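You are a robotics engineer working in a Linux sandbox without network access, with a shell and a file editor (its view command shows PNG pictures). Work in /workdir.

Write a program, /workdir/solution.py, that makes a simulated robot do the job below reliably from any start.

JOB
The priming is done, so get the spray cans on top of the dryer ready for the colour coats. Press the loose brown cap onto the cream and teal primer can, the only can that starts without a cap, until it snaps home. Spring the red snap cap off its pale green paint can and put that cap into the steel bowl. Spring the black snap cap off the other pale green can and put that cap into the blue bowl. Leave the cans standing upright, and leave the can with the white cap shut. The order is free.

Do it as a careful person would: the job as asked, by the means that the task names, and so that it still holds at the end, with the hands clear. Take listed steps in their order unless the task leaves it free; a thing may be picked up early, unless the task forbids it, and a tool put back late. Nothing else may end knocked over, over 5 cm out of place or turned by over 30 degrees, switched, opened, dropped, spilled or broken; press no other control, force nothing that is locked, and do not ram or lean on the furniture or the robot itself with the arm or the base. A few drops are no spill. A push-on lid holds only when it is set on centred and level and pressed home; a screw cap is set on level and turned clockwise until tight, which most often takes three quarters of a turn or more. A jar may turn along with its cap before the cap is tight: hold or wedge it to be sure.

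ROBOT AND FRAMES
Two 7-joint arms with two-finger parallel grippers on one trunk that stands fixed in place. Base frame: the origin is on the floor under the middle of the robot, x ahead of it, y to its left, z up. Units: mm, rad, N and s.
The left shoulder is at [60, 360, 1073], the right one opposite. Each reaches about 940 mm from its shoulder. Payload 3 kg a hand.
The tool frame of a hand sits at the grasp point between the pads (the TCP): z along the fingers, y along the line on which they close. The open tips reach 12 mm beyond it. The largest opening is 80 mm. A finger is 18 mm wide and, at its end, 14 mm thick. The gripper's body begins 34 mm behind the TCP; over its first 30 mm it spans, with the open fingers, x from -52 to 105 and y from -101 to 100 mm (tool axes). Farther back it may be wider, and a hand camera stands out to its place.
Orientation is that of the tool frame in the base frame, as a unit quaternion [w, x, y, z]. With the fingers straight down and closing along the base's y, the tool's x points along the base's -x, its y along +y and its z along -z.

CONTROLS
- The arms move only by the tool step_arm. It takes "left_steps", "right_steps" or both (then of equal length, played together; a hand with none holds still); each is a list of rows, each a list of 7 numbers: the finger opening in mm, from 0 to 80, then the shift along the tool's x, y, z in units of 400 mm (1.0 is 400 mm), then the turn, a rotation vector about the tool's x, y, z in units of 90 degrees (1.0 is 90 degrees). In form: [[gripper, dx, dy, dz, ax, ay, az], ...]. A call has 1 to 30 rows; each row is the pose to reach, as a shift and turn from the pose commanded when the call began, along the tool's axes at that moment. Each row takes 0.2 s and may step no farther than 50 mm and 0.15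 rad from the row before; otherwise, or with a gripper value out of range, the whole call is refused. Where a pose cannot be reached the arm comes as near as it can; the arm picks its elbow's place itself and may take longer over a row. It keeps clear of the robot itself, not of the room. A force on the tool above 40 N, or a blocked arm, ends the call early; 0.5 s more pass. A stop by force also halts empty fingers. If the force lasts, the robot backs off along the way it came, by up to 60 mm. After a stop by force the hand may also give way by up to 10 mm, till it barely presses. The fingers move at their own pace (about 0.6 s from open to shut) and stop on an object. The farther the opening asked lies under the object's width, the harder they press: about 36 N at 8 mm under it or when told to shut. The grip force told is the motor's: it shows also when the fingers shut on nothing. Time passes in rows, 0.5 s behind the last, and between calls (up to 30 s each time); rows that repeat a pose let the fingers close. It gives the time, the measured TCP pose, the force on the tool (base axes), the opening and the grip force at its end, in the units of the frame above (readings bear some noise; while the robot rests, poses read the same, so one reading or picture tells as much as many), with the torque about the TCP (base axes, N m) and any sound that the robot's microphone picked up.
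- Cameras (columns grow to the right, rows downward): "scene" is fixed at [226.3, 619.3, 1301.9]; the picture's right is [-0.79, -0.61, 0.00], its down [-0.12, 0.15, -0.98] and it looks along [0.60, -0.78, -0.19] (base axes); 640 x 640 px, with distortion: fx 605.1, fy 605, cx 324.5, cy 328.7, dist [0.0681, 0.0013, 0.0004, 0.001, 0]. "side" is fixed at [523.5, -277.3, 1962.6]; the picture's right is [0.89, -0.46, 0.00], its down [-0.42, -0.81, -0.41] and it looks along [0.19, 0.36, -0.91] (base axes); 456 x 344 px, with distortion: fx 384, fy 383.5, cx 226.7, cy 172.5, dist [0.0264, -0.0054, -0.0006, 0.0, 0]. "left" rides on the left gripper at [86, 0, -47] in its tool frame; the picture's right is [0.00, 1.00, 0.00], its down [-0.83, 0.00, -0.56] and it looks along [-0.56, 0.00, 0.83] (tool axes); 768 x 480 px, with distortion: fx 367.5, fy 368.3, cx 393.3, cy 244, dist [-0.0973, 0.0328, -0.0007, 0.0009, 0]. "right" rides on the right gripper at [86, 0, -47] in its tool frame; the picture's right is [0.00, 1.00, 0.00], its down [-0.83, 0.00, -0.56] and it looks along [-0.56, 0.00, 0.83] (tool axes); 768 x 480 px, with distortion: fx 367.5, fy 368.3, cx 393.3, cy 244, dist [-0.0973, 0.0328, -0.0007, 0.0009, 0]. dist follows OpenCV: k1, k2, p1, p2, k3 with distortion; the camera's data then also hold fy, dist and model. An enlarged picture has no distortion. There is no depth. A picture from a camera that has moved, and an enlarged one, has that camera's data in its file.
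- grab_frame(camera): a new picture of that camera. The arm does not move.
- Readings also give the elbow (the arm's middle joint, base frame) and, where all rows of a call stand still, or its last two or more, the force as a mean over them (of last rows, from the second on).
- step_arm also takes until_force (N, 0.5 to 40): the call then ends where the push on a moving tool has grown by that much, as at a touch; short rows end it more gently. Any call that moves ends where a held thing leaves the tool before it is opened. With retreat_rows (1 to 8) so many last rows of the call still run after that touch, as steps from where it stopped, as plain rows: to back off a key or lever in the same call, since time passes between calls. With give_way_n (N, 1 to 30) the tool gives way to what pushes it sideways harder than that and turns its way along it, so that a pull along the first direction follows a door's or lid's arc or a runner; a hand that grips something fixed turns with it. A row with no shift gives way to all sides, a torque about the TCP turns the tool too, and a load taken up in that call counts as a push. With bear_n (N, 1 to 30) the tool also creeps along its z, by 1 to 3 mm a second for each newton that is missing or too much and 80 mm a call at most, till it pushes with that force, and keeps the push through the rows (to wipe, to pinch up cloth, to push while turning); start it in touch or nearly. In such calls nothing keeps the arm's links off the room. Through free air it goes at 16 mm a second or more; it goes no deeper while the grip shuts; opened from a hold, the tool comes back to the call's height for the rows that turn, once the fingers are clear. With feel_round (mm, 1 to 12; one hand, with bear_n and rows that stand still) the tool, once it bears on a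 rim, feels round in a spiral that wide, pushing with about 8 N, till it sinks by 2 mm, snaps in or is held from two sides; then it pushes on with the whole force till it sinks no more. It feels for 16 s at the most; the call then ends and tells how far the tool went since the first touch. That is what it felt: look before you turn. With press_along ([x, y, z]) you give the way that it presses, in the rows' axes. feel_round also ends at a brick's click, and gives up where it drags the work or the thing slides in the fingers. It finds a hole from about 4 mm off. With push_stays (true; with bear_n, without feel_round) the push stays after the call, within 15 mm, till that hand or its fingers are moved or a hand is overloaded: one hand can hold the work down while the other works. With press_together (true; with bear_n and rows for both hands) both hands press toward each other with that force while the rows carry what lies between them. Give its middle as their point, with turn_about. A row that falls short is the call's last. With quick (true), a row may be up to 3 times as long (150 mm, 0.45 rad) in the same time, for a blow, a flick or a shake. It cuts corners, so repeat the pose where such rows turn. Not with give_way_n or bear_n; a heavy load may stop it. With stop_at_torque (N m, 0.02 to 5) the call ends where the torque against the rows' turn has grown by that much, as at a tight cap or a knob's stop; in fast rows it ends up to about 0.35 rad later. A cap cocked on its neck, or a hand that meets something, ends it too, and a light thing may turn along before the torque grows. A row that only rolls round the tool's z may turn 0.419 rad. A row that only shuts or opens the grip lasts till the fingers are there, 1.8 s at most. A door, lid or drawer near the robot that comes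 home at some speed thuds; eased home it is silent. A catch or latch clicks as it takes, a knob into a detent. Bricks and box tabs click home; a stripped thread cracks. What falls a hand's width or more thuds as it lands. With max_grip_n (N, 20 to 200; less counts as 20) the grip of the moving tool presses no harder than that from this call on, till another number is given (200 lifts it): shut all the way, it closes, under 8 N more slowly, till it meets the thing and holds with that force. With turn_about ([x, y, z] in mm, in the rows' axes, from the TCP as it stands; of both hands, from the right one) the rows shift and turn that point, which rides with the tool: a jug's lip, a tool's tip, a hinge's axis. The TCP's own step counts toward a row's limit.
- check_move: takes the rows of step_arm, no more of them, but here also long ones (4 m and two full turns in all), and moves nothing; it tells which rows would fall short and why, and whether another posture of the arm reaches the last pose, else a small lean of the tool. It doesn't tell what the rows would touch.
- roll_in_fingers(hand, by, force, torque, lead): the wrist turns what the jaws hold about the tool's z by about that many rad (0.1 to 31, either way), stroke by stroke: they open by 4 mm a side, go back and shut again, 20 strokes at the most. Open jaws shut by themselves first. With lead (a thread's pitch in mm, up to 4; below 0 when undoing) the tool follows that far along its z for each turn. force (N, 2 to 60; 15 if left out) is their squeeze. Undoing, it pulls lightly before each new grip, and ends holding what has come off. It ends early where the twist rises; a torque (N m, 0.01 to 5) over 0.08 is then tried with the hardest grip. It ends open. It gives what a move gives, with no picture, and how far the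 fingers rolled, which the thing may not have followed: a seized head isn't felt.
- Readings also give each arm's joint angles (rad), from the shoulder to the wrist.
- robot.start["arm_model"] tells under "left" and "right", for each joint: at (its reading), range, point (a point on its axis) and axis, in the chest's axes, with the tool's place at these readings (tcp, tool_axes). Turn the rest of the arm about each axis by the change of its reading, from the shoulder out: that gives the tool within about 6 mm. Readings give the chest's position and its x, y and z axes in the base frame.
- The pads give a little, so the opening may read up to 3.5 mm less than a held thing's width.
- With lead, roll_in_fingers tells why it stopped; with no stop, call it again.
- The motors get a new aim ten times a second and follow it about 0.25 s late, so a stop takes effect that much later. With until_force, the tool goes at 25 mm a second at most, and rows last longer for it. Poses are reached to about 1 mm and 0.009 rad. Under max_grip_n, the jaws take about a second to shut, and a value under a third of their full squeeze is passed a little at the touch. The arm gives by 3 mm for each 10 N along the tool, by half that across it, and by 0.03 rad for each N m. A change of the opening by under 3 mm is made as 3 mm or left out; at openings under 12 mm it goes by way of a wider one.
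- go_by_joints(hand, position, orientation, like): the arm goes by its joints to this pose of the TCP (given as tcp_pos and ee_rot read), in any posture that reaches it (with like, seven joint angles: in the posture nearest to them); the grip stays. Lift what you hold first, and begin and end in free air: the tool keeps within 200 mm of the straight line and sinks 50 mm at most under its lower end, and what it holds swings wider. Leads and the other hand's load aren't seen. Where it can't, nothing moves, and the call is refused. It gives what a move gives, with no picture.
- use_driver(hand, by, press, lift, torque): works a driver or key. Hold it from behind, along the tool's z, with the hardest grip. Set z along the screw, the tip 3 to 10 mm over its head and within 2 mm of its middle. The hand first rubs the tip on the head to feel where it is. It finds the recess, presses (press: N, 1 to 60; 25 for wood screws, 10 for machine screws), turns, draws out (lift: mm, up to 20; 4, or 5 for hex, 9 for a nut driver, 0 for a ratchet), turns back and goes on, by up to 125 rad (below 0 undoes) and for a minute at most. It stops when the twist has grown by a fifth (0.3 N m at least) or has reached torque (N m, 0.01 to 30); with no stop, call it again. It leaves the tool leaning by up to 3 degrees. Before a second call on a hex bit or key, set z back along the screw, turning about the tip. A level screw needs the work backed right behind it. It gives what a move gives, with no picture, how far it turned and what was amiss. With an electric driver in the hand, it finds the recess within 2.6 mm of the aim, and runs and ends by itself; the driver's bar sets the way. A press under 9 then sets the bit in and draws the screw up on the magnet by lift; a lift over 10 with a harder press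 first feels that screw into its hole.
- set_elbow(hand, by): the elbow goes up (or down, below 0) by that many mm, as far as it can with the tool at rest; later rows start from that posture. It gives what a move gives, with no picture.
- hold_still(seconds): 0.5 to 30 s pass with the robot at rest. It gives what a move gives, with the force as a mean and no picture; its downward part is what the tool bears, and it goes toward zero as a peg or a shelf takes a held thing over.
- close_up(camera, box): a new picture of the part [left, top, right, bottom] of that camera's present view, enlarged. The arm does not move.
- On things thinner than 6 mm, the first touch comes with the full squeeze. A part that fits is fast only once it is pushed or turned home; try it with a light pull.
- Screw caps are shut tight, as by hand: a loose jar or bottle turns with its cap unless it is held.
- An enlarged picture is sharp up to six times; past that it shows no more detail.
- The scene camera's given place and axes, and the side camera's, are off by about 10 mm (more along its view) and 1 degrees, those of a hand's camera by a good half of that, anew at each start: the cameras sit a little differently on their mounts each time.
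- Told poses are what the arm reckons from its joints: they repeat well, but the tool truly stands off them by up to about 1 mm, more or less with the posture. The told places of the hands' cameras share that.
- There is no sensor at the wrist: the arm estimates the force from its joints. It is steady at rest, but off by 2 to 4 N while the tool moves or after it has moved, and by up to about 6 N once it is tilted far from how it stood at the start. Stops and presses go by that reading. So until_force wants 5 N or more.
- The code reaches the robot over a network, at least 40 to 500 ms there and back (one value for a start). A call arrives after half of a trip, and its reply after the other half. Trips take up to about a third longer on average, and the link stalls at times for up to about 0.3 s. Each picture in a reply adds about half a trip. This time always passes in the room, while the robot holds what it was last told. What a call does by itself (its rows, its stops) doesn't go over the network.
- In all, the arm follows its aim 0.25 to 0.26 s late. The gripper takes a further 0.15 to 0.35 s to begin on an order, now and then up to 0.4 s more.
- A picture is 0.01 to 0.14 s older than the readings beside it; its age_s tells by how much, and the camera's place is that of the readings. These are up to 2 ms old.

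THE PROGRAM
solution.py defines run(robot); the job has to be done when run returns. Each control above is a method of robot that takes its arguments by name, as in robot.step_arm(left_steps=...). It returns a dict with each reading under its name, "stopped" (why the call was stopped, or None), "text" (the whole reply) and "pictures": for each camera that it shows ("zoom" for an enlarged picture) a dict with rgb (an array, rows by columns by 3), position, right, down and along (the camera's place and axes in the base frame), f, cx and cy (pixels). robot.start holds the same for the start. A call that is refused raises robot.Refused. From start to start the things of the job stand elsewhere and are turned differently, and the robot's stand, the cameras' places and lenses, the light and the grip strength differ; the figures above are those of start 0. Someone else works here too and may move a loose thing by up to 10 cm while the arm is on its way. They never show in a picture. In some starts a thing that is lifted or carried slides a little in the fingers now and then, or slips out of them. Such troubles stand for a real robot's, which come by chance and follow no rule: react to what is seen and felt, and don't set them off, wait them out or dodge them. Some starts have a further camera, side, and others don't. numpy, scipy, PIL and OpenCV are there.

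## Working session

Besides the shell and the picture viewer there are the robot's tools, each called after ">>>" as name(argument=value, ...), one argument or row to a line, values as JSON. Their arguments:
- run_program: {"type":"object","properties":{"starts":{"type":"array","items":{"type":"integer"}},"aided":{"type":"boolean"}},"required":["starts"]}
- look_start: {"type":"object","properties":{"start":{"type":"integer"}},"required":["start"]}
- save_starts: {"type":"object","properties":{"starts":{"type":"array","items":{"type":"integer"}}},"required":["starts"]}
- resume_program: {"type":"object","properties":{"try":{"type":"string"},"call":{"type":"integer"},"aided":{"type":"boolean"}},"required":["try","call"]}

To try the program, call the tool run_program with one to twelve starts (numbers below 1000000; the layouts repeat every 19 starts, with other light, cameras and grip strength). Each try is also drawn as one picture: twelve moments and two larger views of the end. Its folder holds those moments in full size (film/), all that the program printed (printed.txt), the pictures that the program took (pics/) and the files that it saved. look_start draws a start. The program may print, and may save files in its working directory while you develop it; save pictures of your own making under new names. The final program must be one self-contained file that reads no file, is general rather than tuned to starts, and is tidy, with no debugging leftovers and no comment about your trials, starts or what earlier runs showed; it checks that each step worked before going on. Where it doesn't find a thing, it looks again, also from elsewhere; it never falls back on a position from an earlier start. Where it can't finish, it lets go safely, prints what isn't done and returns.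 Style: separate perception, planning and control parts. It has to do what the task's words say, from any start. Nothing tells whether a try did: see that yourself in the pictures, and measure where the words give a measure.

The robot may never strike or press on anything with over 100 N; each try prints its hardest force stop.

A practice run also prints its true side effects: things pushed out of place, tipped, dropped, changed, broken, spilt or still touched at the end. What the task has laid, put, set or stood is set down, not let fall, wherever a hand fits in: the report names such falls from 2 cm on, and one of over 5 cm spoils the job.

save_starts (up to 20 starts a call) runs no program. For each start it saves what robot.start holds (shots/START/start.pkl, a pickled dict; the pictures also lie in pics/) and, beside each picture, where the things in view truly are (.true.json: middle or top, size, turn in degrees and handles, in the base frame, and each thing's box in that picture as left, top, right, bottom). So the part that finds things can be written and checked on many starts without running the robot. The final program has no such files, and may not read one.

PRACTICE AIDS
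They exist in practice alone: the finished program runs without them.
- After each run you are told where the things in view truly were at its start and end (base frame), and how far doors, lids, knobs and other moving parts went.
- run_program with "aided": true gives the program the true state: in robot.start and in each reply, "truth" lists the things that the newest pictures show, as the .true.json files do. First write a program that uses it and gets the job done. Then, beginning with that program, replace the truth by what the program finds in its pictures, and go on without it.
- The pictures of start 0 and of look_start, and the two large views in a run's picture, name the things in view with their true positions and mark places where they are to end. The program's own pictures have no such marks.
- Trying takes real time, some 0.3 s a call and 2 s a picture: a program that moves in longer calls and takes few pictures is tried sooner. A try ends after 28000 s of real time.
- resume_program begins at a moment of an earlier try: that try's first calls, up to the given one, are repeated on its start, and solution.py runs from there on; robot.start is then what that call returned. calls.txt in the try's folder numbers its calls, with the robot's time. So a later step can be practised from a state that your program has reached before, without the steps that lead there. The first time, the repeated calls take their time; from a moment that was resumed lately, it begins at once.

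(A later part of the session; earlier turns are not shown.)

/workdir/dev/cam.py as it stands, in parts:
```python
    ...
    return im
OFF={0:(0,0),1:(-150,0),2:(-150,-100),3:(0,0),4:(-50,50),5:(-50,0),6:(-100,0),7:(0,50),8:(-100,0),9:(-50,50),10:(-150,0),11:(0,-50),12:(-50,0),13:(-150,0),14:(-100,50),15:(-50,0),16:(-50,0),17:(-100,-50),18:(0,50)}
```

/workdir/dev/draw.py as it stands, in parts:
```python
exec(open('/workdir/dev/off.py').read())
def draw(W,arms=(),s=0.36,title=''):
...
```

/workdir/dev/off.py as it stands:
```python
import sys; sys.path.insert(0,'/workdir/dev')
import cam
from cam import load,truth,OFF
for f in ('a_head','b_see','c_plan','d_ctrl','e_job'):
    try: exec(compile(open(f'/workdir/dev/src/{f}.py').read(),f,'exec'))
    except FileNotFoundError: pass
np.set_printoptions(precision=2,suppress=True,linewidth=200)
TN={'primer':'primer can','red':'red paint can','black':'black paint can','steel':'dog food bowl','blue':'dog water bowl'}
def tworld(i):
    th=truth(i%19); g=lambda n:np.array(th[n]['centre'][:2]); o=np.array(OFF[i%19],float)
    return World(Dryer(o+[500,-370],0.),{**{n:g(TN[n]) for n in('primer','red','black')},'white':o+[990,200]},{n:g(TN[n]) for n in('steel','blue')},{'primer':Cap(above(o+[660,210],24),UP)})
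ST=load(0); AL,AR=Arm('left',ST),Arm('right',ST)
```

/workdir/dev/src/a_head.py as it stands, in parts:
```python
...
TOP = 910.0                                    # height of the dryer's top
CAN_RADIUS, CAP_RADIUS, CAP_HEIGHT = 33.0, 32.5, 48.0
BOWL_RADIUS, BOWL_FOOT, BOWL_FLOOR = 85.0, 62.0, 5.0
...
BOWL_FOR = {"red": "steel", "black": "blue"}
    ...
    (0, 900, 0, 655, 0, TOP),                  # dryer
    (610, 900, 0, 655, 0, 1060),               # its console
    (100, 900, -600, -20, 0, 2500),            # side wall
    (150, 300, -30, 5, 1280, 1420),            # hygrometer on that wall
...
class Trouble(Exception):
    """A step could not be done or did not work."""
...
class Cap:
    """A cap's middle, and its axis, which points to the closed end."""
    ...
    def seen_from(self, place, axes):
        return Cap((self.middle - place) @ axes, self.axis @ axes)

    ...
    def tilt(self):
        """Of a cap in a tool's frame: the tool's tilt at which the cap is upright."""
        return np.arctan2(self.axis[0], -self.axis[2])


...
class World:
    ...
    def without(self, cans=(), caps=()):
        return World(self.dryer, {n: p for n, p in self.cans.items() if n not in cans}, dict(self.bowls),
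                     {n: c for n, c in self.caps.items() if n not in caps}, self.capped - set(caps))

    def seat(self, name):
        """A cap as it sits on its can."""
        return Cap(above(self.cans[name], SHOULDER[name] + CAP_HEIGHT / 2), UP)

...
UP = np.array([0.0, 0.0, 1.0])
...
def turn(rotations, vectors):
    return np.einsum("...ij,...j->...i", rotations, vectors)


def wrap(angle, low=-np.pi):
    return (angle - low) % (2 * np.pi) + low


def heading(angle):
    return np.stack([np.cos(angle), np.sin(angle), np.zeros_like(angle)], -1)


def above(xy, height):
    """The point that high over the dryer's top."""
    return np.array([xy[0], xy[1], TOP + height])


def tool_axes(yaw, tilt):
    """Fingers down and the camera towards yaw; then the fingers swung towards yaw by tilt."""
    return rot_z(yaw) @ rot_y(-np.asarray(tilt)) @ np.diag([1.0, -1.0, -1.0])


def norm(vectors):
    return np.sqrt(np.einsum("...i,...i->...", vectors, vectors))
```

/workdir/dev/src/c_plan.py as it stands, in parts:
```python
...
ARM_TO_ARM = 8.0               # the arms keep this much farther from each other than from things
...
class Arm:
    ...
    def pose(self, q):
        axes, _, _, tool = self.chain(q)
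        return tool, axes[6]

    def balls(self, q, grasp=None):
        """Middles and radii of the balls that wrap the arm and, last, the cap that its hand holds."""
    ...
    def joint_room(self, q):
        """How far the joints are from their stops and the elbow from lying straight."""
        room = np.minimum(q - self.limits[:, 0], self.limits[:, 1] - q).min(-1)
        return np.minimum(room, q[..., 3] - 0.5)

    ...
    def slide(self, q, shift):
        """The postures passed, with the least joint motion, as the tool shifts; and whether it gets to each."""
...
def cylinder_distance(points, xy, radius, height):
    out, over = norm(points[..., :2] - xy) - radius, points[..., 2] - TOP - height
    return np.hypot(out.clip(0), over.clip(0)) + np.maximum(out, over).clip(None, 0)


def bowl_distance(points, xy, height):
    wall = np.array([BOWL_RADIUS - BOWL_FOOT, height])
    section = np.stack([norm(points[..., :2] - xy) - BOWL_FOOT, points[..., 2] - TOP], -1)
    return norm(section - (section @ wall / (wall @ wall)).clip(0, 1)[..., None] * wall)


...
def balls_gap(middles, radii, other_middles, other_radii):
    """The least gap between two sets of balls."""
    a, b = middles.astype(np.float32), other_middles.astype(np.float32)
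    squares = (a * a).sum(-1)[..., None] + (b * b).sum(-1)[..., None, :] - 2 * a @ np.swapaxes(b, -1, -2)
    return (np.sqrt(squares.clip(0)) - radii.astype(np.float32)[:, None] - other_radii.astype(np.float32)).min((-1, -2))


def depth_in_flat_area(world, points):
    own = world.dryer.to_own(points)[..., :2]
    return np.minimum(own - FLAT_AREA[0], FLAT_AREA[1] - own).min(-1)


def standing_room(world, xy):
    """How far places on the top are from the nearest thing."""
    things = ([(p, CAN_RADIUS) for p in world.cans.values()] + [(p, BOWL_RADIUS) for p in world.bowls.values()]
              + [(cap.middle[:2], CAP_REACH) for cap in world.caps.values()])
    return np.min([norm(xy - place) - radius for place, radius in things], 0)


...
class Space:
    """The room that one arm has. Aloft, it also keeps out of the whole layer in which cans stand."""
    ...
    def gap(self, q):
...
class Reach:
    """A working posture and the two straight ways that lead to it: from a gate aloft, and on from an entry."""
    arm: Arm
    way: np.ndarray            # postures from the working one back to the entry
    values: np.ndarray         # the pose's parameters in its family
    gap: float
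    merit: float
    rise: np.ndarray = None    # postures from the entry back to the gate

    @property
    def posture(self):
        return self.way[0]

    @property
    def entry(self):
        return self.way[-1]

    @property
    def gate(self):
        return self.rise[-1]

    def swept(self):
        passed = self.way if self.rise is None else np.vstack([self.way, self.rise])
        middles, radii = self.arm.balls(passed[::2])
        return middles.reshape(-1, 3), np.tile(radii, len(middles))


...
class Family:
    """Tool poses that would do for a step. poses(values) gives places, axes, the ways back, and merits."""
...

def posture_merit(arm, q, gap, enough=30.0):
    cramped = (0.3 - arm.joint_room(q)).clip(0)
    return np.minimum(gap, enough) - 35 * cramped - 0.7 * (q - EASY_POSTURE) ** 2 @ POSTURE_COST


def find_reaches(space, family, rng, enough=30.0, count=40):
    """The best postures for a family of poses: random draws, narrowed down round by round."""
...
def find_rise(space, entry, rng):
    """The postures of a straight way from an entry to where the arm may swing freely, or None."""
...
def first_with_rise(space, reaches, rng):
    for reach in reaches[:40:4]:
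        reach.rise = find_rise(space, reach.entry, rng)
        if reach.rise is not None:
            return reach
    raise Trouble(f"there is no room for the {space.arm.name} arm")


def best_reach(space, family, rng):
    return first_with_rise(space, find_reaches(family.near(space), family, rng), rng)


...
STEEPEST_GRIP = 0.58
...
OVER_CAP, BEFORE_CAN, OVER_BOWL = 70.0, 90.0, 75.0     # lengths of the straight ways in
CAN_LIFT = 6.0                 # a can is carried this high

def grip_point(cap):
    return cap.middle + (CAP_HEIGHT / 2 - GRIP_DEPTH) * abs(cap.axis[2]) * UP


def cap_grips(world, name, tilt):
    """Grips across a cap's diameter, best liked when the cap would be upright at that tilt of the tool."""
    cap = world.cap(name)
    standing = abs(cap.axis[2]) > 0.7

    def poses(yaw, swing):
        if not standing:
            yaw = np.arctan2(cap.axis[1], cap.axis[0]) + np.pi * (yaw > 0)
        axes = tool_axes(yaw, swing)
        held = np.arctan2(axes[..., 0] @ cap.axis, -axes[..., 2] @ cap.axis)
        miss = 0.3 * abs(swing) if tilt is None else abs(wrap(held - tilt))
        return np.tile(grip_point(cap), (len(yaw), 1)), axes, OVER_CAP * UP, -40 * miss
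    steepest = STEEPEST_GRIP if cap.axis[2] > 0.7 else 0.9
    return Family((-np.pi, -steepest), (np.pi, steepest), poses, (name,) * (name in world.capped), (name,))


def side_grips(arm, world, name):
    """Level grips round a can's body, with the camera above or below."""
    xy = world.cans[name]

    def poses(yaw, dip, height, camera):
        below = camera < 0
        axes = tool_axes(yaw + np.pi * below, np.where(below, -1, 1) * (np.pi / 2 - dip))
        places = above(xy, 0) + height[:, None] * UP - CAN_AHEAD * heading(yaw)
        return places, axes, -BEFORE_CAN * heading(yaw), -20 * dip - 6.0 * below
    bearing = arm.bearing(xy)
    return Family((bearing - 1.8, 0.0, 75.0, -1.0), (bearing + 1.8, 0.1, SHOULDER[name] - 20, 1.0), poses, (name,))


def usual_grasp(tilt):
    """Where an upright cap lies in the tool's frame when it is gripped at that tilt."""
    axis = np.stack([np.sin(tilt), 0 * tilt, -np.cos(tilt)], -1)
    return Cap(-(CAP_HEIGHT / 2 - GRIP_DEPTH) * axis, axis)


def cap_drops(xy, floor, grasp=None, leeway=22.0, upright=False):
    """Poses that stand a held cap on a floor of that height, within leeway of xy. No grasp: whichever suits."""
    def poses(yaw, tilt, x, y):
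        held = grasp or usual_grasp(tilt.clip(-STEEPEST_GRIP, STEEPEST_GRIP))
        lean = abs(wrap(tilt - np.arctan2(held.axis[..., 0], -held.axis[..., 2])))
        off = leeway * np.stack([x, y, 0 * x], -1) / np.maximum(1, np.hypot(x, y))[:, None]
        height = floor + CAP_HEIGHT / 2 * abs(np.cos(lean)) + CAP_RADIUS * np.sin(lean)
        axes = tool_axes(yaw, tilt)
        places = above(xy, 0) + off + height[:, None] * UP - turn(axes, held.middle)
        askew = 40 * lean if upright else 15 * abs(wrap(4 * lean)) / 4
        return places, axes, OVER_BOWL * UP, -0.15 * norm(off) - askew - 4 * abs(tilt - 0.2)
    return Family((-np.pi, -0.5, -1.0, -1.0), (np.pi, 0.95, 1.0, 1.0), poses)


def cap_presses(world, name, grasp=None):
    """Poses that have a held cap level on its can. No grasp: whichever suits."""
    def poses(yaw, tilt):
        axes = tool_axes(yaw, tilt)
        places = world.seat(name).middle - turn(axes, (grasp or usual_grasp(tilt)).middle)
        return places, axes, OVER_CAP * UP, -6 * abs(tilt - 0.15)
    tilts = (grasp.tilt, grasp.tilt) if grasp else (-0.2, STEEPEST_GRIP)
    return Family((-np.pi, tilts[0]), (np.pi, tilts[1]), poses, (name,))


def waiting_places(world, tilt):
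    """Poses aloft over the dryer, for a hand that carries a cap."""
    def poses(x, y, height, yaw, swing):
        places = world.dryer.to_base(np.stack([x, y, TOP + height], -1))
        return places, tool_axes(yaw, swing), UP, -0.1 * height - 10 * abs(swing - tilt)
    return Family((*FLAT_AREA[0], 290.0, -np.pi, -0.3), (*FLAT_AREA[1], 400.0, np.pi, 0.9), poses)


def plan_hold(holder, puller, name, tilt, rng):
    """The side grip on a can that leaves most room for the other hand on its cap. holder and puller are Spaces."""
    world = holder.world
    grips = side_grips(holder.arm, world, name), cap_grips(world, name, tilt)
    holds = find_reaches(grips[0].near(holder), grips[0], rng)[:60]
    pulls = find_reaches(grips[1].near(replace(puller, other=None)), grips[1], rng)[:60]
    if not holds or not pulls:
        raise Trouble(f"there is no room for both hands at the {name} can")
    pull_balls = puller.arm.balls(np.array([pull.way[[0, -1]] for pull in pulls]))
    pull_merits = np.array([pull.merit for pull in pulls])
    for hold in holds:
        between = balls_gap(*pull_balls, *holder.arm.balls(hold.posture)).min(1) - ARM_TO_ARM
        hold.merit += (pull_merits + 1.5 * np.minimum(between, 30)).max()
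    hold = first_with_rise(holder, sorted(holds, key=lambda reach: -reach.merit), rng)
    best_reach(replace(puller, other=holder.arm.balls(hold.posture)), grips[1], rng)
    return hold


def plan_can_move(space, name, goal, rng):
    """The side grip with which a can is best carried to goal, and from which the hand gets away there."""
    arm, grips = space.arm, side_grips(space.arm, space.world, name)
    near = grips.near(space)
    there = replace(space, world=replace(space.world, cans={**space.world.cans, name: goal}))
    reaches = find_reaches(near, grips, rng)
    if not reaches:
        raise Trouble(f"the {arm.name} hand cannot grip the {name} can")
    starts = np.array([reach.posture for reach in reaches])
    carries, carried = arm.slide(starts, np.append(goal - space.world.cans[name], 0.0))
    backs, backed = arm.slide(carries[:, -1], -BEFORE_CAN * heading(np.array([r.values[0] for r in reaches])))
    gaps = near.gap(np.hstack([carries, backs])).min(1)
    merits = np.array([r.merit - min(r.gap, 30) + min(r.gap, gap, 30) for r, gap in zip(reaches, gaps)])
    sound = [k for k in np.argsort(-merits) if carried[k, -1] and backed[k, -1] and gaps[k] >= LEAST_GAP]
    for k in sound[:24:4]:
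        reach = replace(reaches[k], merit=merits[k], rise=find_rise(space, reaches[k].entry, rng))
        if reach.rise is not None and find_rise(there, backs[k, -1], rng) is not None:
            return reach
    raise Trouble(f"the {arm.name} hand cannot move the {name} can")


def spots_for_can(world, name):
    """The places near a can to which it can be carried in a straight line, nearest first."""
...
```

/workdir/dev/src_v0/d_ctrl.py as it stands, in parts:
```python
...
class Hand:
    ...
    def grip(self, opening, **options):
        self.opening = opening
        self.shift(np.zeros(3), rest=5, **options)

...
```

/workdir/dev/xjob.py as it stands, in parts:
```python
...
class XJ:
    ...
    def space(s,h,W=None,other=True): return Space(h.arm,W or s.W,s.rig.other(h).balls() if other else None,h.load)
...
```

View /workdir/dev/o.png

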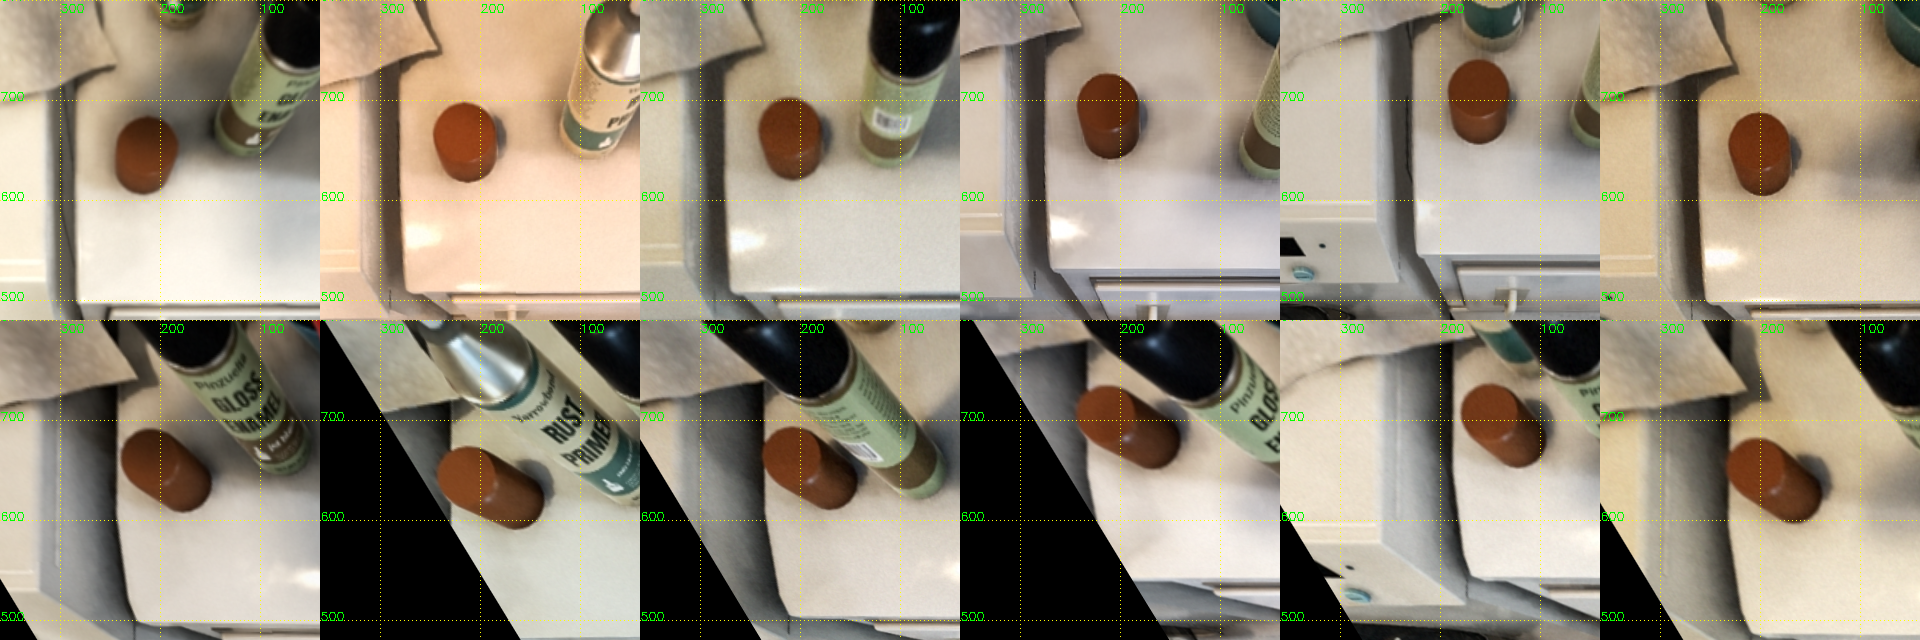

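```bash
cd /workdir; python - <<'E'
s=open('dev/cam.py').read()
s=s.replace('15:(-50,0),16:(-50,0)','15:(0,0),16:(0,-50)'); open('dev/cam.py','w').write(s)
s=open('dev/src/a_head.py').read()
s=s.replace('''    (610, 900, 0, 655, 0, 1060),               # its console
''','''    (618, 900, 0, 655, 0, 960),                # its console, foot
    (632, 900, 0, 655, 0, 1022),               # its console, head
    (602, 900, 70, 340, 935, 995),             # the console's knobs
''')
open('dev/src/a_head.py','w').write(s)
s=open('dev/src/c_plan.py').read()
s=s.replace('''def posture_merit(arm, q, gap, enough=30.0):
    cramped = (0.3 - arm.joint_room(q)).clip(0)
    return np.minimum(gap, enough) - 35''','''def gap_merit(gap, enough=30.0):
    return np.minimum(gap, enough) - 1.2 * np.maximum(15 - gap, 0)


def posture_merit(arm, q, gap, enough=30.0):
    cramped = (0.3 - arm.joint_room(q)).clip(0)
    return gap_merit(gap, enough) - 35''')
s=s.replace('-40 * miss','-25 * miss')
a=s.index('def plan_hold(');
s=s[:a]+'''def plan_hold(holder, puller, name, tilt, rng):
    """The side grip on a can that leaves most room for the other hand on its cap, and that hand's grip."""
    grips = side_grips(holder.arm, holder.world, name), cap_grips(holder.world, name, tilt)
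    holds = find_reaches(grips[0].near(holder), grips[0], rng)[:90]
    pulls = find_reaches(grips[1].near(replace(puller, other=None)), grips[1], rng)[:90]
    if not holds or not pulls:
        raise Trouble(f"there is no room for both hands at the {name} can")
    pull_balls = puller.arm.balls(np.array([pull.way[[0, -1]] for pull in pulls]))
    pull_merits = np.array([pull.merit for pull in pulls])

    def joint_merit(hold):
        between = balls_gap(*pull_balls, *holder.arm.balls(hold.posture)).min(1) - ARM_TO_ARM
        return hold.merit + (pull_merits + gap_merit(between)).max()
    hold = first_with_rise(holder, sorted(holds, key=joint_merit, reverse=True), rng)
    return hold, best_reach(replace(puller, other=holder.arm.balls(hold.posture)), grips[1], rng)


def plan_can_move(space, name, goal, rng):
    """The side grip with which a can is best carried to goal, and from which the hand gets away there."""
    arm, grips = space.arm, side_grips(space.arm, space.world, name)
    near, there = grips.near(space), replace(space, world=space.world.moved({name: goal}))
    reaches = find_reaches(near, grips, rng)
    if reaches:
        carries, carried = arm.slide(np.array([r.posture for r in reaches]), np.append(goal - space.world.cans[name], 0))
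        backs, backed = arm.slide(carries[:, -1], -BEFORE_CAN * heading(np.array([r.values[0] for r in reaches])))
        passed = np.hstack([carries, backs])
        merits = posture_merit(arm, passed, near.gap(passed)).min(1)
        merits = np.minimum(merits, [reach.merit for reach in reaches])
        for k in [k for k in np.argsort(-merits) if carried[k, -1] and backed[k, -1] and merits[k] > -10][:24:4]:
            reach = replace(reaches[k], merit=merits[k], rise=find_rise(space, reaches[k].entry, rng))
            if reach.rise is not None and find_rise(there, backs[k, -1], rng) is not None:
                return reach
    raise Trouble(f"the {arm.name} hand cannot move the {name} can")


def best_can_move(arms, world, name, goal, rng):
    reaches = list(attempts(plan_can_move, [(Space(arm, world), name, goal, rng) for arm in arms]))
    if not reaches:
        raise Trouble(f"no hand can move the {name} can")
    return max(reaches, key=lambda reach: reach.merit)


def attempts(function, argument_lists):
    """The results of those calls that meet no trouble."""
    for arguments in argument_lists:
        try:
            yield function(*arguments)
        except Trouble:
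            continue


def spots_for_can(world, name):
    """The places near a can to which it can be carried in a straight line, nearest first."""
    offsets = np.mgrid[-180:181:12, -180:181:12].reshape(2, -1).T.astype(float)
    spots = world.cans[name] + offsets[np.argsort(norm(offsets))]
    room = standing_room(world.without([name]), np.linspace(world.cans[name], spots, 12)) - CAN_RADIUS
    clear = (room >= np.minimum(room[0], 15)).all(0) & (room[-1] >= np.minimum(room[0], 25))
    flat = depth_in_flat_area(world, np.column_stack([spots, 0 * spots[:, 0]]))
    return spots[clear & (flat >= min(flat[0], 0))]


def clear_the_way(reach, world, cans, capped):
    """For each of these cans the nearest place where it is out of the reach's way; and what is left of its merit."""
    middles, radii = reach.swept()
    low = middles[:, 2] - radii < TOP + 260
    moves, merit = {}, reach.merit
    for can in cans:
        spots = spots_for_can(world.moved(moves), can)
        gaps = np.min([cylinder_distance(middles[low], spots[:, None], radius, height) - radii[low]
                       for radius, height in can_cylinders(can, can in capped)], (0, 2))
        lengths = norm(spots - world.cans[can])
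        costs = gap_merit(reach.gap, 24) - gap_merit(gaps, min(reach.gap, 24)) + 0.06 * lengths + 4 * (lengths > 0)
        best = costs.argmin()
        merit -= costs[best]
        if lengths[best] > 0:
            moves[can] = spots[best]
    return moves, merit


@dataclass
class Plan:
    """How to get on with a cap: where cans have to go first, and which arm then takes it at which tilt."""
    name: str
    moves: dict
    arm: Arm
    tilt: float
    merit: float
    to_goal: bool = True       # if not, that arm only puts it down for the other


def ways_through(name, arm, family, world, then, rng):
    """Plans for a family of poses in the world as it will then be, with cans moved if they stand in the way."""
    then = then.without(family.cans)
    movable = [can for can in ("red", "black", "primer") if can in then.cans]
    plans = []
    for cans in [[]] + [[can] for can in movable] + [movable]:
        reaches = find_reaches(Space(arm, then.without(cans)), family, rng)[:30:3]
        cleared = [(*clear_the_way(reach, world, cans, then.capped), reach) for reach in reaches]
        for moves, merit, reach in sorted(cleared, key=lambda option: -option[1])[:1]:
            if moves or not cans:
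                plans.append(Plan(name, moves, arm, reach.values[1], merit))
        if not cans and plans and plans[0].merit > 15:
            break
    return plans


def rehearse(plan, arms, world, rng):
    """The plan with the merits of its can moves and grips taken into account."""
    merits = []
    for can, goal in plan.moves.items():
        merits.append(best_can_move(arms, world, can, goal, rng).merit)
        world = world.moved({can: goal})
    if plan.name in world.capped:
        holder = Space(next(arm for arm in arms if arm is not plan.arm), world)
        reaches = plan_hold(holder, Space(plan.arm, world), plan.name, plan.tilt, rng)
    else:
        reaches = [best_reach(Space(plan.arm, world), cap_grips(world, plan.name, plan.tilt), rng)]
    merits += [reach.merit for reach in reaches]
    return replace(plan, merit=plan.merit - sum(max(0.0, 16 - merit) for merit in merits))


def best_of(plans, arms, world, rng):
    best = None
    for plan in sorted(plans, key=lambda plan: -plan.merit):
        if plan.merit < (best.merit if best else -25):
            break
        for rehearsed in attempts(rehearse, [(plan, arms, world, rng)]):
            best = rehearsed if best is None or rehearsed.merit > best.merit else best
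    return best


def plan_for_cap(arms, world, name, rng):
    """The best plan for bringing a cap to its bowl or onto its can, or at least off its can."""
    goal = cap_drops(world.bowls[BOWL_FOR[name]], BOWL_FLOOR) if name in BOWL_FOR else cap_presses(world, name)
    plans = [plan for arm in arms for plan in ways_through(name, arm, goal, world, world.without(caps=[name]), rng)]
    for plan in plans:
        plan.tilt = float(np.clip(plan.tilt, -STEEPEST_GRIP, STEEPEST_GRIP))
    best = best_of(plans, arms, world, rng)
    if plans and name in world.capped and (best is None or best.merit < max(plan.merit for plan in plans) - 12):
        first = max(plans, key=lambda plan: plan.merit)
        others = []
        for holder, puller in (arms, arms[::-1]):
            for way in ways_through(name, holder, side_grips(holder, world, name), world, world, rng):
                direct = puller is first.arm and not first.moves
                others.append(Plan(name, way.moves, puller, first.tilt if direct else None,
                                   first.merit - max(0.0, 24 - way.merit) - 8 * (not direct), direct))
        best = max(filter(None, [best, best_of(others, arms, world, rng)]), key=lambda plan: plan.merit, default=None)
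    if best is None:
        raise Trouble(f"there is no way to get on with the {name} can's cap")
    return best


'''
open('dev/src/c_plan.py','w').write(s)
s=open('dev/src/a_head.py').read()
s=s.replace('''    def seat(self, name):''','''    def moved(self, cans):
        return replace(self, cans={**self.cans, **cans})

    def seat(self, name):''')
open('dev/src/a_head.py','w').write(s)
E
cat > dev/tplan.py <<'E'
exec(open('/workdir/dev/off.py').read())
import time
seed=int(sys.argv[2]) if len(sys.argv)>2 else 0
rng=np.random.default_rng(seed)
def limiter(sp,way):
    g=sp.gap(way).min(); W=sp.world; out=[]
    for n in W.cans:
        if replace(sp,world=W.without([n])).gap(way).min()>g+.5: out.append(n)
    for n in W.bowls:
        if replace(sp,world=replace(W,bowls={k:v for k,v in W.bowls.items() if k!=n})).gap(way).min()>g+.5: out.append(n)
    if sp.other and replace(sp,other=None).gap(way).min()>g+.5: out.append('arm')
    return f'{g:.0f}'+(''.join(out) if g<18 else '')
for i in eval(sys.argv[1]):
    W=tworld(i); t0=time.time(); print('== layout',i)
    todo=['red','black','primer']; arms=[AL,AR]
    for it in range(8):
        if not todo: break
        cands=[n for n in todo if n!='primer'] or todo
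        pl=list(attempts(plan_for_cap,[(arms,W,n,rng) for n in cands]))
        if not pl: print('   NO PLAN',cands); todo=[t for t in todo if t not in cands]; continue
        d=max(pl,key=lambda p:p.merit); n=d.name
        msg=f'   {n} {d.arm.name} tilt {d.tilt or 0:.2f} merit {d.merit:.0f} '
        try:
            for c,g in d.moves.items():
                r=best_can_move(arms,W,c,g,rng); msg+=f'[move {c} {g-W.cans[c]} {r.arm.name} gap {r.gap:.0f} m {r.merit:.0f}] '; W=W.moved({c:g})
            o=AL if d.arm is AR else AR; fam=cap_grips(W,n,d.tilt)
            if n in W.capped:
                h,p=plan_hold(Space(o,W),Space(d.arm,W),n,d.tilt,rng); msg+=f'hold {limiter(Space(o,W.without([n])),h.way)} '+('' if h.values[3]>0 else 'BELOW ')
                sp=Space(d.arm,W,o.balls(h.posture))
            else: sp=Space(d.arm,W); p=best_reach(sp,fam,rng)
            msg+=f'pull {limiter(fam.near(sp),p.way)} tilt {p.values[1]:.2f} '
            g=usual_grasp(p.values[1]); W3=W.without(caps=[n])
            if not d.to_goal:
                sp=np.mgrid[135:560:20,60:590:20].reshape(2,-1).T+W.dryer.corner; k=(np.minimum(standing_room(W3,sp),110)-0.2*norm(sp-[550,0])).argmax(); W3.caps[n]=Cap(above(sp[k],24),UP); W=W3; print(msg,'PUT DOWN',sp[k]); continue
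            fam=cap_drops(W3.bowls[BOWL_FOR[n]],BOWL_FLOOR,g) if n!='primer' else cap_presses(W3,n,g)
            sp=Space(d.arm,W3,None,g); r=best_reach(sp,fam,rng); msg+=f'drop {limiter(fam.near(sp),r.way)} tilt {r.values[1]:.2f} room {d.arm.joint_room(r.way).min():.2f}'
            print(msg); W=W3; todo.remove(n)
        except Trouble as e: print(msg,'FAIL',e)
    print('   time',round(time.time()-t0,1),flush=True)
E
export OMP_NUM_THREADS=1 OPENBLAS_NUM_THREADS=1; (python dev/tplan.py "range(0,19,2)" > /tmp/a.txt 2>&1 &  python dev/tplan.py "range(1,19,2)" > /tmp/b.txt 2>&1; wait); cat /tmp/a.txt /tmp/b.txt
```

```text
== layout 0
   black left tilt -0.50 merit 8 hold 30 pull 29 tilt 0.07 drop 24 tilt -0.50 room 0.30
   red right tilt -0.50 merit -1 [move red [-36. -60.] right gap 30 m 27] hold 29 pull 28 tilt -0.50 drop 17steel tilt -0.50 room 0.23
   primer left tilt 0.58 merit 25 pull 22 tilt 0.58 drop 30 tilt 0.58 room 0.30
   time 20.6
== layout 2
   black right tilt 0.19 merit 23 hold 34 pull 30 tilt 0.19 drop 25 tilt 0.21 room 0.63
   red right tilt 0.41 merit -6 hold 26 pull 16 tilt -0.56 drop 29 tilt -0.25 room 0.35
   primer left tilt 0.15 merit 30 pull 22 tilt 0.20 drop 30 tilt 0.20 room 1.04
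   time 11.9
== layout 4
   red right tilt 0.16 merit 25 hold 52 pull 31 tilt 0.16 drop 27 tilt 0.09 room 0.61
   black left tilt 0.42 merit 7 [move black [-84.  48.] right gap 25 m 21] hold 37 pull 30 tilt 0.41 drop 22 tilt 0.40 room 0.28
   primer left tilt 0.16 merit 26 pull 15 tilt 0.14 drop 31 tilt 0.14 room 0.75
   time 14.0
== layout 6
   red right tilt -0.20 merit 20 hold 40 pull 31 tilt -0.20 drop 24 tilt -0.29 room 0.58
   black right tilt 0.00 merit -6 hold 30 pull 30 tilt 0.10  PUT DOWN [535. -50.]
   NO PLAN ['black']
   primer left tilt 0.15 merit 25 pull 15 tilt 0.03 drop 35 tilt 0.03 room 0.89
   time 17.0
== layout 8
   red right tilt -0.14 merit 22 hold 32 pull 31 tilt -0.13 drop 26 tilt -0.19 room 0.54
   NO PLAN ['black']
   primer left tilt 0.15 merit 29 pull 22 tilt 0.23 drop 55 tilt 0.23 room 0.71
   time 6.4
== layout 10
   red right tilt 0.17 merit 25 hold 56 pull 34 tilt 0.17 drop 26 tilt 0.20 room 1.12
   black right tilt 0.58 merit 10 [move red [ 12. -36.] right gap 32 m 28] hold 39 pull 30 tilt 0.58 drop 8blue tilt 0.75 room 0.15
   primer left tilt 0.15 merit 26 pull 22 tilt -0.13 drop 30 tilt -0.13 room 0.99
   time 14.2
== layout 12
   black right tilt 0.24 merit 12 [move red [-24. -84.] left gap 52 m 27] hold 28 pull 28 tilt 0.02 drop 28 tilt 0.30 room 0.35
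   red right tilt 0.58 merit 3 hold 32 pull 31 tilt 0.58 drop 20 tilt -0.50 room 0.29
   primer left tilt 0.22 merit 18 pull 14 tilt -0.01  FAIL there is no room for the left arm
   primer left tilt 0.21 merit 18 pull 13 tilt 0.02  FAIL there is no room for the left arm
   primer left tilt 0.21 merit 17 pull 13 tilt 0.01  FAIL there is no room for the left arm
   primer left tilt 0.22 merit 17 pull 13 tilt 0.01  FAIL there is no room for the left arm
   primer left tilt 0.22 merit 17 pull 14 tilt -0.01  FAIL there is no room for the left arm
   primer left tilt 0.21 merit 17 pull 14 tilt -0.01  FAIL there is no room for the left arm
   time 16.7
== layout 14
   red right tilt 0.17 merit 25 hold 46 pull 33 tilt 0.17 drop 26 tilt 0.15 room 0.53
   black left tilt 0.12 merit 23 hold 30 pull 30 tilt 0.39 drop 27 tilt 0.20 room 0.65
   primer left tilt 0.15 merit 25 pull 20 tilt -0.06 drop 31 tilt -0.06 room 0.47
   time 10.2
== layout 16
   red right tilt -0.50 merit 17 hold 31 pull 30 tilt -0.37 drop 23 tilt -0.47 room 0.32
   black left tilt 0.00 merit -7 hold 30 pull 27 tilt 0.17  PUT DOWN [ 775. -140.]
   black right tilt 0.58 merit -2 [move red [ 12. -60.] left gap 47 m 27] [move black [-12.  36.] left gap 30 m 27] pull 22 tilt 0.58 drop 4blue tilt 0.81 room 0.16
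   primer left tilt 0.15 merit 15 pull 11 tilt 0.07 drop 31 tilt 0.07 room 0.42
   time 23.3
== layout 18
   black left tilt -0.50 merit 2 [move primer [-48.   0.] right gap 42 m 26] hold 43 pull 22 tilt -0.57 drop 16black tilt -0.50 room 0.26
   red right tilt 0.30 merit -12 hold 26 pull 10 tilt -0.56 drop 29 tilt -0.28 room 0.41
   primer left tilt 0.15 merit 30 pull 19 tilt 0.16 drop 47 tilt 0.16 room 1.00
   time 14.4
== layout 1
   red right tilt 0.22 merit 25 hold 45 pull 36 tilt 0.22 drop 27 tilt 0.19 room 0.94
   black left tilt 0.56 merit 9 hold 19 pull 23 tilt 0.54 drop 18white tilt 0.63 room 0.33
   primer left tilt 0.15 merit 19 pull 14primer tilt -0.02 drop 51 tilt -0.02 room 0.84
   time 12.4
== layout 3
   red right tilt -0.50 merit 10 [move red [-48. -36.] right gap 30 m 26] hold 34 pull 28 tilt -0.33 drop 26 tilt -0.47 room 0.31
   black left tilt -0.47 merit 5 [move primer [-12.  24.] left gap 31 m 26] hold 28 pull 16arm tilt -0.41 drop 22 tilt -0.47 room 0.31
   primer left tilt 0.15 merit 28 pull 22 tilt 0.20 drop 40 tilt 0.20 room 0.49
   time 21.0
== layout 5
   black right tilt 0.00 merit 5 [move red [ 0. 60.] right gap 53 m 27] hold 25 pull 19 tilt 0.00  PUT DOWN [ 585. -170.]
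   black left tilt 0.35 merit 12 [move red [-12. -36.] right gap 51 m 27] pull 22 tilt 0.35 drop 23 tilt 0.31 room 0.35
   red right tilt -0.50 merit 7 hold 53 pull 33 tilt -0.50 drop 19 tilt -0.50 room 0.32
   primer left tilt 0.15 merit 30 pull 22 tilt 0.23 drop 30 tilt 0.23 room 0.88
   time 33.0
== layout 7
   red right tilt -0.50 merit 11 hold 30 pull 30 tilt -0.43 drop 23 tilt 0.49 room 0.30
   black left tilt 0.58 merit -12 [move red [ 72. -84.] left gap 52 m 27] hold 55 pull 18arm tilt 0.51 drop 21 tilt -0.50 room 0.31
   primer left tilt 0.29 merit 24 pull 16 tilt 0.18  FAIL there is no room for the left arm
   primer left tilt 0.29 merit 24 pull 15 tilt 0.23  FAIL there is no room for the left arm
   primer left tilt 0.31 merit 23 pull 16black tilt 0.16  FAIL there is no room for the left arm
   primer left tilt 0.31 merit 24 pull 16 tilt 0.22  FAIL there is no room for the left arm
   primer left tilt 0.30 merit 23 pull 15 tilt 0.23 drop 30 tilt 0.23 room 0.09
   time 21.7
== layout 9
   red left tilt 0.00 merit 14 hold 31 pull 25 tilt -0.58  PUT DOWN [ 585. -120.]
   red right tilt 0.20 merit 24 pull 22 tilt 0.20 drop 27 tilt 0.17 room 0.45
   black left tilt -0.46 merit 12 hold 37 pull 33 tilt -0.46 drop 18 tilt -0.47 room 0.36
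   primer right tilt 0.15 merit 28 pull 22 tilt 0.24 drop 30 tilt 0.24 room 0.50
   time 21.8
== layout 11
   black right tilt -0.47 merit 4 [move black [-24. -84.] left gap 52 m 27] hold 43 pull 31 tilt -0.47 drop 20 tilt -0.50 room 0.29
   NO PLAN ['red']
   primer left tilt 0.15 merit 29 pull 18 tilt 0.12 drop 59 tilt 0.12 room 0.59
   time 19.7
== layout 13
   red left tilt 0.34 merit 23 hold 31 pull 20 tilt 0.58 drop 28 tilt 0.40 room 0.57
   black right tilt 0.00 merit -6 hold 30 pull 30 tilt 0.13  PUT DOWN [ 485. -130.]
   black right tilt 0.58 merit -23 [move red [-48.  72.] right gap 15 m -9] pull 22 tilt 0.58 drop 9blue tilt 0.75 room 0.22
   primer left tilt 0.17 merit 29 pull 22 tilt 0.22 drop 31 tilt 0.22 room 0.75
   time 28.4
== layout 15
   red right tilt 0.32 merit 22 hold 33 pull 30 tilt 0.29 drop 27 tilt 0.41 room 0.33
   black right tilt -0.33 merit 18 hold 34 pull 22 tilt -0.04 drop 27 tilt -0.31 room 0.35
   primer left tilt 0.58 merit 5 pull 22 tilt 0.58  FAIL there is no room for the left arm
   primer left tilt 0.58 merit 4 pull 22 tilt 0.58  FAIL there is no room for the left arm
   primer left tilt 0.58 merit -4 pull 22 tilt 0.58  FAIL there is no room for the left arm
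   primer left tilt 0.58 merit 2 pull 22 tilt 0.56  FAIL there is no room for the left arm
   primer left tilt 0.57 merit -1 pull 22 tilt 0.57  FAIL there is no room for the left arm
   primer left tilt 0.56 merit 0 pull 22 tilt 0.56  FAIL there is no room for the left arm
   time 16.0
== layout 17
   red right tilt 0.16 merit 25 hold 45 pull 21 tilt 0.15 drop 27 tilt 0.11 room 0.39
   black right tilt -0.39 merit 16 hold 41 pull 30 tilt -0.39 drop 23 tilt -0.45 room 0.42
   primer left tilt 0.16 merit 29 pull 22 tilt 0.19 drop 31 tilt 0.19 room 0.48
   time 9.6
```

```bash
cd /workdir; cat > dev/t1.py <<'E'
exec(open('/workdir/dev/off.py').read())
rng=np.random.default_rng(0)
LEAST_GAP=-30
for i in (8,6,13,16,10,1):
    W=tworld(i); print(i,W.bowls['blue'],W.cans)
    E=W.without(['red','black','primer'],['black'])
    for a in (AL,AR):
        rs=find_reaches(Space(a,E),cap_drops(W.bowls['blue'],5),rng)
        if not rs: print(a.name,'none'); continue
        r=rs[0]; m,rad=a.balls(r.posture)
        d=bowl_distance(m,W.bowls['blue'],56)-rad; k=d.argmin()
        dw=cylinder_distance(m,W.cans['white'],33,205)-rad
        print('  ',a.name,'gap',round(float(r.gap)),'merit',round(r.merit),r.values,r.posture,'bowl',round(d[k]),np.vstack(list(a.links.values()))[k],'white',round(dw.min()))
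E
python dev/t1.py
```

```text
8 [921.  -2.] {'primer': array([750., 166.]), 'red': array([ 568., -235.]), 'black': array([625.,   6.]), 'white': array([890., 200.])}
   left gap 0 merit -33 [-0.36  0.95 -0.98  0.38 -2.67] [ 0.28  1.11  0.13  0.99 -0.58  0.11 -2.67] bowl -8 [-38.  14. -55.  18.] white 42
   right gap 2 merit -32 [ 0.39  0.82 -0.02 -0.12 -3.2 ] [ 0.45  1.3  -0.16  0.6   0.21  0.43 -3.2 ] bowl -6 [-38.  14. -55.  18.] white 94
6 [923.  35.] {'primer': array([679., 146.]), 'red': array([ 648., -109.]), 'black': array([577.,  72.]), 'white': array([890., 200.])}
   left gap 7 merit -18 [-0.35  0.76  0.04 -0.17 -3.09] [ 0.34  1.26  0.06  0.64 -0.1   0.49 -3.09] bowl -1 [-38.  14. -72.  18.] white 17
   right gap 0 merit -33 [ 0.2   0.95 -0.98 -0.21 -2.55] [ 0.55  1.21 -0.26  0.81 -0.25  0.22 -2.55] bowl -8 [-38. -14. -55.  18.] white 55
13 [891.  23.] {'primer': array([752., 187.]), 'red': array([661.,   5.]), 'black': array([524.,  11.]), 'white': array([840., 200.])}
   left gap 19 merit 11 [ 2.72 -0.5  -0.77  0.36 -0.06] [ 0.39  1.05 -0.01  0.91  0.04  0.68 -0.06] bowl 11 [  0.  56. -25.  11.] white 19
   right gap 10 merit -10 [ 0.3   0.71  0.14 -0.05 -2.96] [ 0.5   1.22 -0.16  0.7   0.03  0.52 -2.96] bowl 2 [-38.  14. -55.  18.] white 55
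16 [914.   0.] {'primer': array([760., 145.]), 'red': array([ 636., -105.]), 'black': array([654.,  26.]), 'white': array([990., 150.])}
   left gap 4 merit -23 [-0.3   0.8  -0.03 -0.02 -2.93] [ 0.42  1.25 -0.05  0.68 -0.11  0.42 -2.93] bowl -4 [-38.  14. -55.  18.] white 54
   right gap 5 merit -23 [ 0.47  0.79 -0.04  0.12 -3.23] [ 0.36  1.26  0.11  0.66 -0.04  0.43 -3.23] bowl -3 [-38. -14. -72.  18.] white 97
10 [881.  53.] {'primer': array([700., 179.]), 'red': array([ 504., -229.]), 'black': array([537.,  85.]), 'white': array([840., 200.])}
   left gap 19 merit 12 [-0.43  0.54  0.28 -0.42 -3.29] [ 0.42  1.08 -0.1   0.87  0.18  0.66 -3.29] bowl 11 [  0.  82. -54.  21.] white 19
   right gap 7 merit -14 [ 0.44  0.76  0.06  0.08 -3.05] [ 0.44  1.21  0.06  0.73 -0.13  0.44 -3.05] bowl -1 [-38. -14. -72.  18.] white 37
1 [892.  49.] {'primer': array([492., 110.]), 'red': array([ 496., -186.]), 'black': array([531., -73.]), 'white': array([840., 200.])}
   left gap 17 merit 10 [-0.37  0.56  0.11 -0.12 -3.11] [ 0.31  1.1   0.1   0.84 -0.11  0.64 -3.11] bowl 9 [-38.  14. -55.  18.] white 17
   right gap 4 merit -25 [ 0.55  0.79 -0.1   0.07 -3.27] [ 0.4   1.25  0.13  0.67 -0.03  0.44 -3.27] bowl -4 [-38. -14. -55.  18.] white 48
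```

```bash
cd /workdir; python - <<'E'
s=open('dev/src/c_plan.py').read()
a=s.index('def cap_grips('); b=s.index('def side_grips(')
s=s[:a]+'''def cap_grips(world, name, tilt, urge=20.0):
    """Grips across a cap's diameter, best liked when the cap would be upright at that tilt of the tool."""
    cap = world.cap(name)

    def poses(yaw, swing):
        if abs(cap.axis[2]) < 0.7:
            yaw = np.arctan2(cap.axis[1], cap.axis[0]) + np.pi * (yaw > 0)
        axes = tool_axes(yaw, swing)
        held = np.arctan2(axes[..., 0] @ cap.axis, -axes[..., 2] @ cap.axis)
        return np.tile(grip_point(cap), (len(yaw), 1)), axes, OVER_CAP * UP, -urge * abs(wrap(held - tilt))
    steepest = STEEPEST_GRIP if cap.axis[2] > 0.7 else 0.9
    return Family((-np.pi, -steepest), (np.pi, steepest), poses, (name,) * (name in world.capped), (name,))


'''+s[b:]
a=s.index('def cap_drops('); b=s.index('def cap_presses(')
s=s[:a]+'''def cap_drops(xy, floor, grasp=None, upright=False):
    """Poses that stand a held cap near xy on a floor of that height or, if need be, just short of it."""
    def poses(yaw, tilt, x, y, short):
        held = grasp or usual_grasp(tilt.clip(-STEEPEST_GRIP, STEEPEST_GRIP))
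        lean = abs(wrap(tilt - np.arctan2(held.axis[..., 0], -held.axis[..., 2])))
        off = 24 * np.stack([x, y, 0 * x], -1) / np.maximum(1, np.hypot(x, y))[:, None]
        height = CAP_HEIGHT / 2 * abs(np.cos(lean)) + CAP_RADIUS * np.sin(lean) + short.clip(0)
        axes = tool_axes(yaw, tilt)
        places = above(xy, floor) + off + height[:, None] * UP - turn(axes, held.middle)
        askew = 40 * lean if upright else 15 * abs(wrap(4 * lean)) / 4
        fall = 0.9 * short.clip(0) + 5 * (height - CAP_HEIGHT / 2 - 17).clip(0)
        return places, axes, OVER_BOWL * UP, -0.15 * norm(off) - askew - fall - 4 * abs(tilt - 0.2)
    return Family((-np.pi, -0.6, -1.0, -1.0, -10.0), (np.pi, 0.95, 1.0, 1.0, 14.0), poses)


'''+s[b:]
s=s.replace('''        return places, axes, OVER_CAP * UP, -6 * abs(tilt - 0.15)
''','''        return places, axes, OVER_CAP * UP, -3 * abs(tilt - 0.25)
''')
s=s.replace('''def waiting_places(''','''def deliveries(world, name, grasp=None):
    if name in BOWL_FOR:
        return cap_drops(world.bowls[BOWL_FOR[name]], BOWL_FLOOR, grasp)
    return cap_presses(world, name, grasp)


def waiting_places(''')
s=s.replace('''def plan_hold(holder, puller, name, tilt, rng):
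    """The side grip on a can that leaves most room for the other hand on its cap, and that hand's grip."""
    grips = side_grips(holder.arm, holder.world, name), cap_grips(holder.world, name, tilt)
    holds = find_reaches(grips[0].near(holder), grips[0], rng)[:90]
    pulls = find_reaches(grips[1].near(replace(puller, other=None)), grips[1], rng)[:90]
''','''def plan_hold(holder, puller, name, top_grips, rng):
    """The side grip on a can that leaves most room for the other hand on its cap, and that hand's grip."""
    grips = side_grips(holder.arm, holder.world, name)
    holds = find_reaches(grips.near(holder), grips, rng)[:90]
    pulls = find_reaches(top_grips.near(replace(puller, other=None)), top_grips, rng)[:90]
''').replace('other=holder.arm.balls(hold.posture)), grips[1], rng)','other=holder.arm.balls(hold.posture)), top_grips, rng)')
s=s.replace('''    def swept(self):''','''    @property
    def ease(self):
        return posture_merit(self.arm, self.way, self.gap).min()

    def swept(self):''')
a=s.index('def clear_the_way(')
s=s[:a]+'''@dataclass
class Plan:
    """How to get on with a cap: where cans have to go first, and which arm then takes it at which tilt."""
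    name: str
    moves: dict
    arm: Arm
    tilt: float
    merit: float
    to_goal: bool = True       # if not, that arm only puts the cap down, to be picked up again


def moving_cost(length):
    return 0.06 * length + 4 * (length > 0)


def clear_the_way(reach, world, cans, capped, spot_cost):
    """For each of these cans the nearest place where it is out of the reach's way; and what is left of its merit."""
    middles, radii = reach.swept()
    low = middles[:, 2] - radii < TOP + 260
    moves, merit = {}, reach.merit
    for can in cans:
        spots = spots_for_can(world.moved(moves), can)
        gaps = np.min([cylinder_distance(middles[low], spots[:, None], radius, height) - radii[low]
                       for radius, height in can_cylinders(can, can in capped)], (0, 2))
        lengths = norm(spots - world.cans[can])
        costs = gap_merit(reach.gap, 24) - gap_merit(gaps, min(reach.gap, 24)) + moving_cost(lengths)
        best = (costs + spot_cost(can, spots)).argmin()
        merit -= costs[best]
        if lengths[best] > 0:
            moves[can] = spots[best]
    return moves, merit - sum(spot_cost(can, xy) for can, xy in world.moved(moves).cans.items())


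def ways_through(name, arm, family, world, then, rng, spot_cost=lambda can, spots: 0.0):
    """Plans for a family of poses in the world as it will then be, with cans moved if they stand in the way."""
    then = then.without(family.cans)
    movable = [can for can in ("red", "black", "primer") if can in then.cans]
    plans = []
    for cans in [[]] + [[can] for can in movable] + [movable]:
        reaches = find_reaches(Space(arm, then.without(cans)), family, rng)[:30:3]
        cleared = [(*clear_the_way(reach, world, cans, then.capped, spot_cost), reach) for reach in reaches]
        for moves, merit, reach in sorted(cleared, key=lambda option: -option[1])[:1]:
            if moves or not cans:
                plans.append(Plan(name, moves, arm, np.clip(reach.values[1], -STEEPEST_GRIP, STEEPEST_GRIP), merit))
        if not cans and plans and plans[0].merit > 15:
            break
    return plans


def rehearse(plan, arms, world, urge, rng):
    """The plan with the tilt and the merit that come out when all its moves and grips are worked through."""
    eases, cost = [], 0.0
    for can, goal in plan.moves.items():
        eases.append(best_can_move(arms, world, can, goal, rng).merit)
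        cost += moving_cost(norm(goal - world.cans[can]))
        world = world.moved({can: goal})
    grips = cap_grips(world, plan.name, plan.tilt, urge)
    if plan.name in world.capped:
        holder = Space(next(arm for arm in arms if arm is not plan.arm), world)
        hold, grip = plan_hold(holder, Space(plan.arm, world), plan.name, grips, rng)
        eases.append(hold.ease)
    else:
        grip = best_reach(Space(plan.arm, world), grips, rng)
    merit = plan.merit
    grasp = world.cap(plan.name).seen_from(*plan.arm.pose(grip.posture))
    if plan.to_goal:
        space = Space(plan.arm, world.without(caps=[plan.name]), grasp=grasp)
        merit = best_reach(space, deliveries(world, plan.name, grasp), rng).merit - cost
    return replace(plan, tilt=grasp.tilt, merit=merit - sum(max(0.0, 16 - ease) for ease in eases + [grip.ease]))


def best_of(plans, arms, world, rng, best=None):
    for plan in sorted(plans, key=lambda plan: -plan.merit):
        for urge in (80.0, 8.0):
            if plan.merit < (best.merit + 3 if best else -60):
                return best
            for rehearsed in attempts(rehearse, [(plan, arms, world, urge, rng)]):
                best = rehearsed if best is None or rehearsed.merit > best.merit else best
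    return best


def plan_for_cap(arms, world, name, rng):
    """The best plan for bringing a cap to its bowl or onto its can, or at least off its can."""
    plans = []
    for holder, puller in (arms, arms[::-1]):
        def too_far(can, spots):
            return 0.5 * (norm(spots - holder.shoulder[:2]) - HOLD_REACH).clip(0) * (can == name in world.capped)
        plans += ways_through(name, puller, deliveries(world, name), world, world.without(caps=[name]), rng, too_far)
    best = best_of(plans, arms, world, rng)
    first = max(plans, key=lambda plan: plan.merit, default=None)
    if first and name in world.capped and (best is None or best.merit < first.merit - 15):
        others = []
        for holder, puller in (arms, arms[::-1]):
            for way in ways_through(name, holder, side_grips(holder, world, name), world, world, rng):
                merit = first.merit - max(0.0, 24 - way.merit)
                others += [Plan(name, way.moves, puller, first.tilt, merit),
                           Plan(name, way.moves, puller, 0.2, merit - 10, to_goal=False)]
        best = best_of(others, arms, world, rng, best)
    if best is None:
        raise Trouble(f"there is no way to get on with the {name} can's cap")
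    return best


'''
s=s.replace('CAN_LIFT = 6.0 ','HOLD_REACH = 870.0             # a can this near to its shoulder is easy for a hand to hold\nCAN_LIFT = 6.0 ')
open('dev/src/c_plan.py','w').write(s)
s=open('dev/tplan.py').read()
s=s.replace('fam=cap_grips(W,n,d.tilt)','fam=cap_grips(W,n,d.tilt,80)').replace('Space(d.arm,W),n,d.tilt,rng)','Space(d.arm,W),n,fam,rng)').replace("room {d.arm.joint_room(r.way).min():.2f}'","room {d.arm.joint_room(r.way).min():.2f}'+(f' short {r.values[4]:.0f}' if n!='primer' and r.values[4]>0.5 else '')")
open('dev/tplan.py','w').write(s)
E
cat > dev/t1.py <<'E'
exec(open('/workdir/dev/off.py').read())
rng=np.random.default_rng(0)
W=tworld(15); g=usual_grasp(0.58); sp=Space(AL,W.without(caps=['primer']),None,g); f=cap_presses(W,'primer',g)
rs=find_reaches(f.near(sp),f,rng); print(len(rs))
for r in rs[:40:8]:
    print(r.values,r.gap,r.entry,sp.gap(r.entry))
    w,s=AL.slide(r.entry,np.array([-200,0,200.])); print(s*1,sp.gap(w),replace(sp,aloft=True).gap(w))
E
python dev/t1.py
```

```text
0
```

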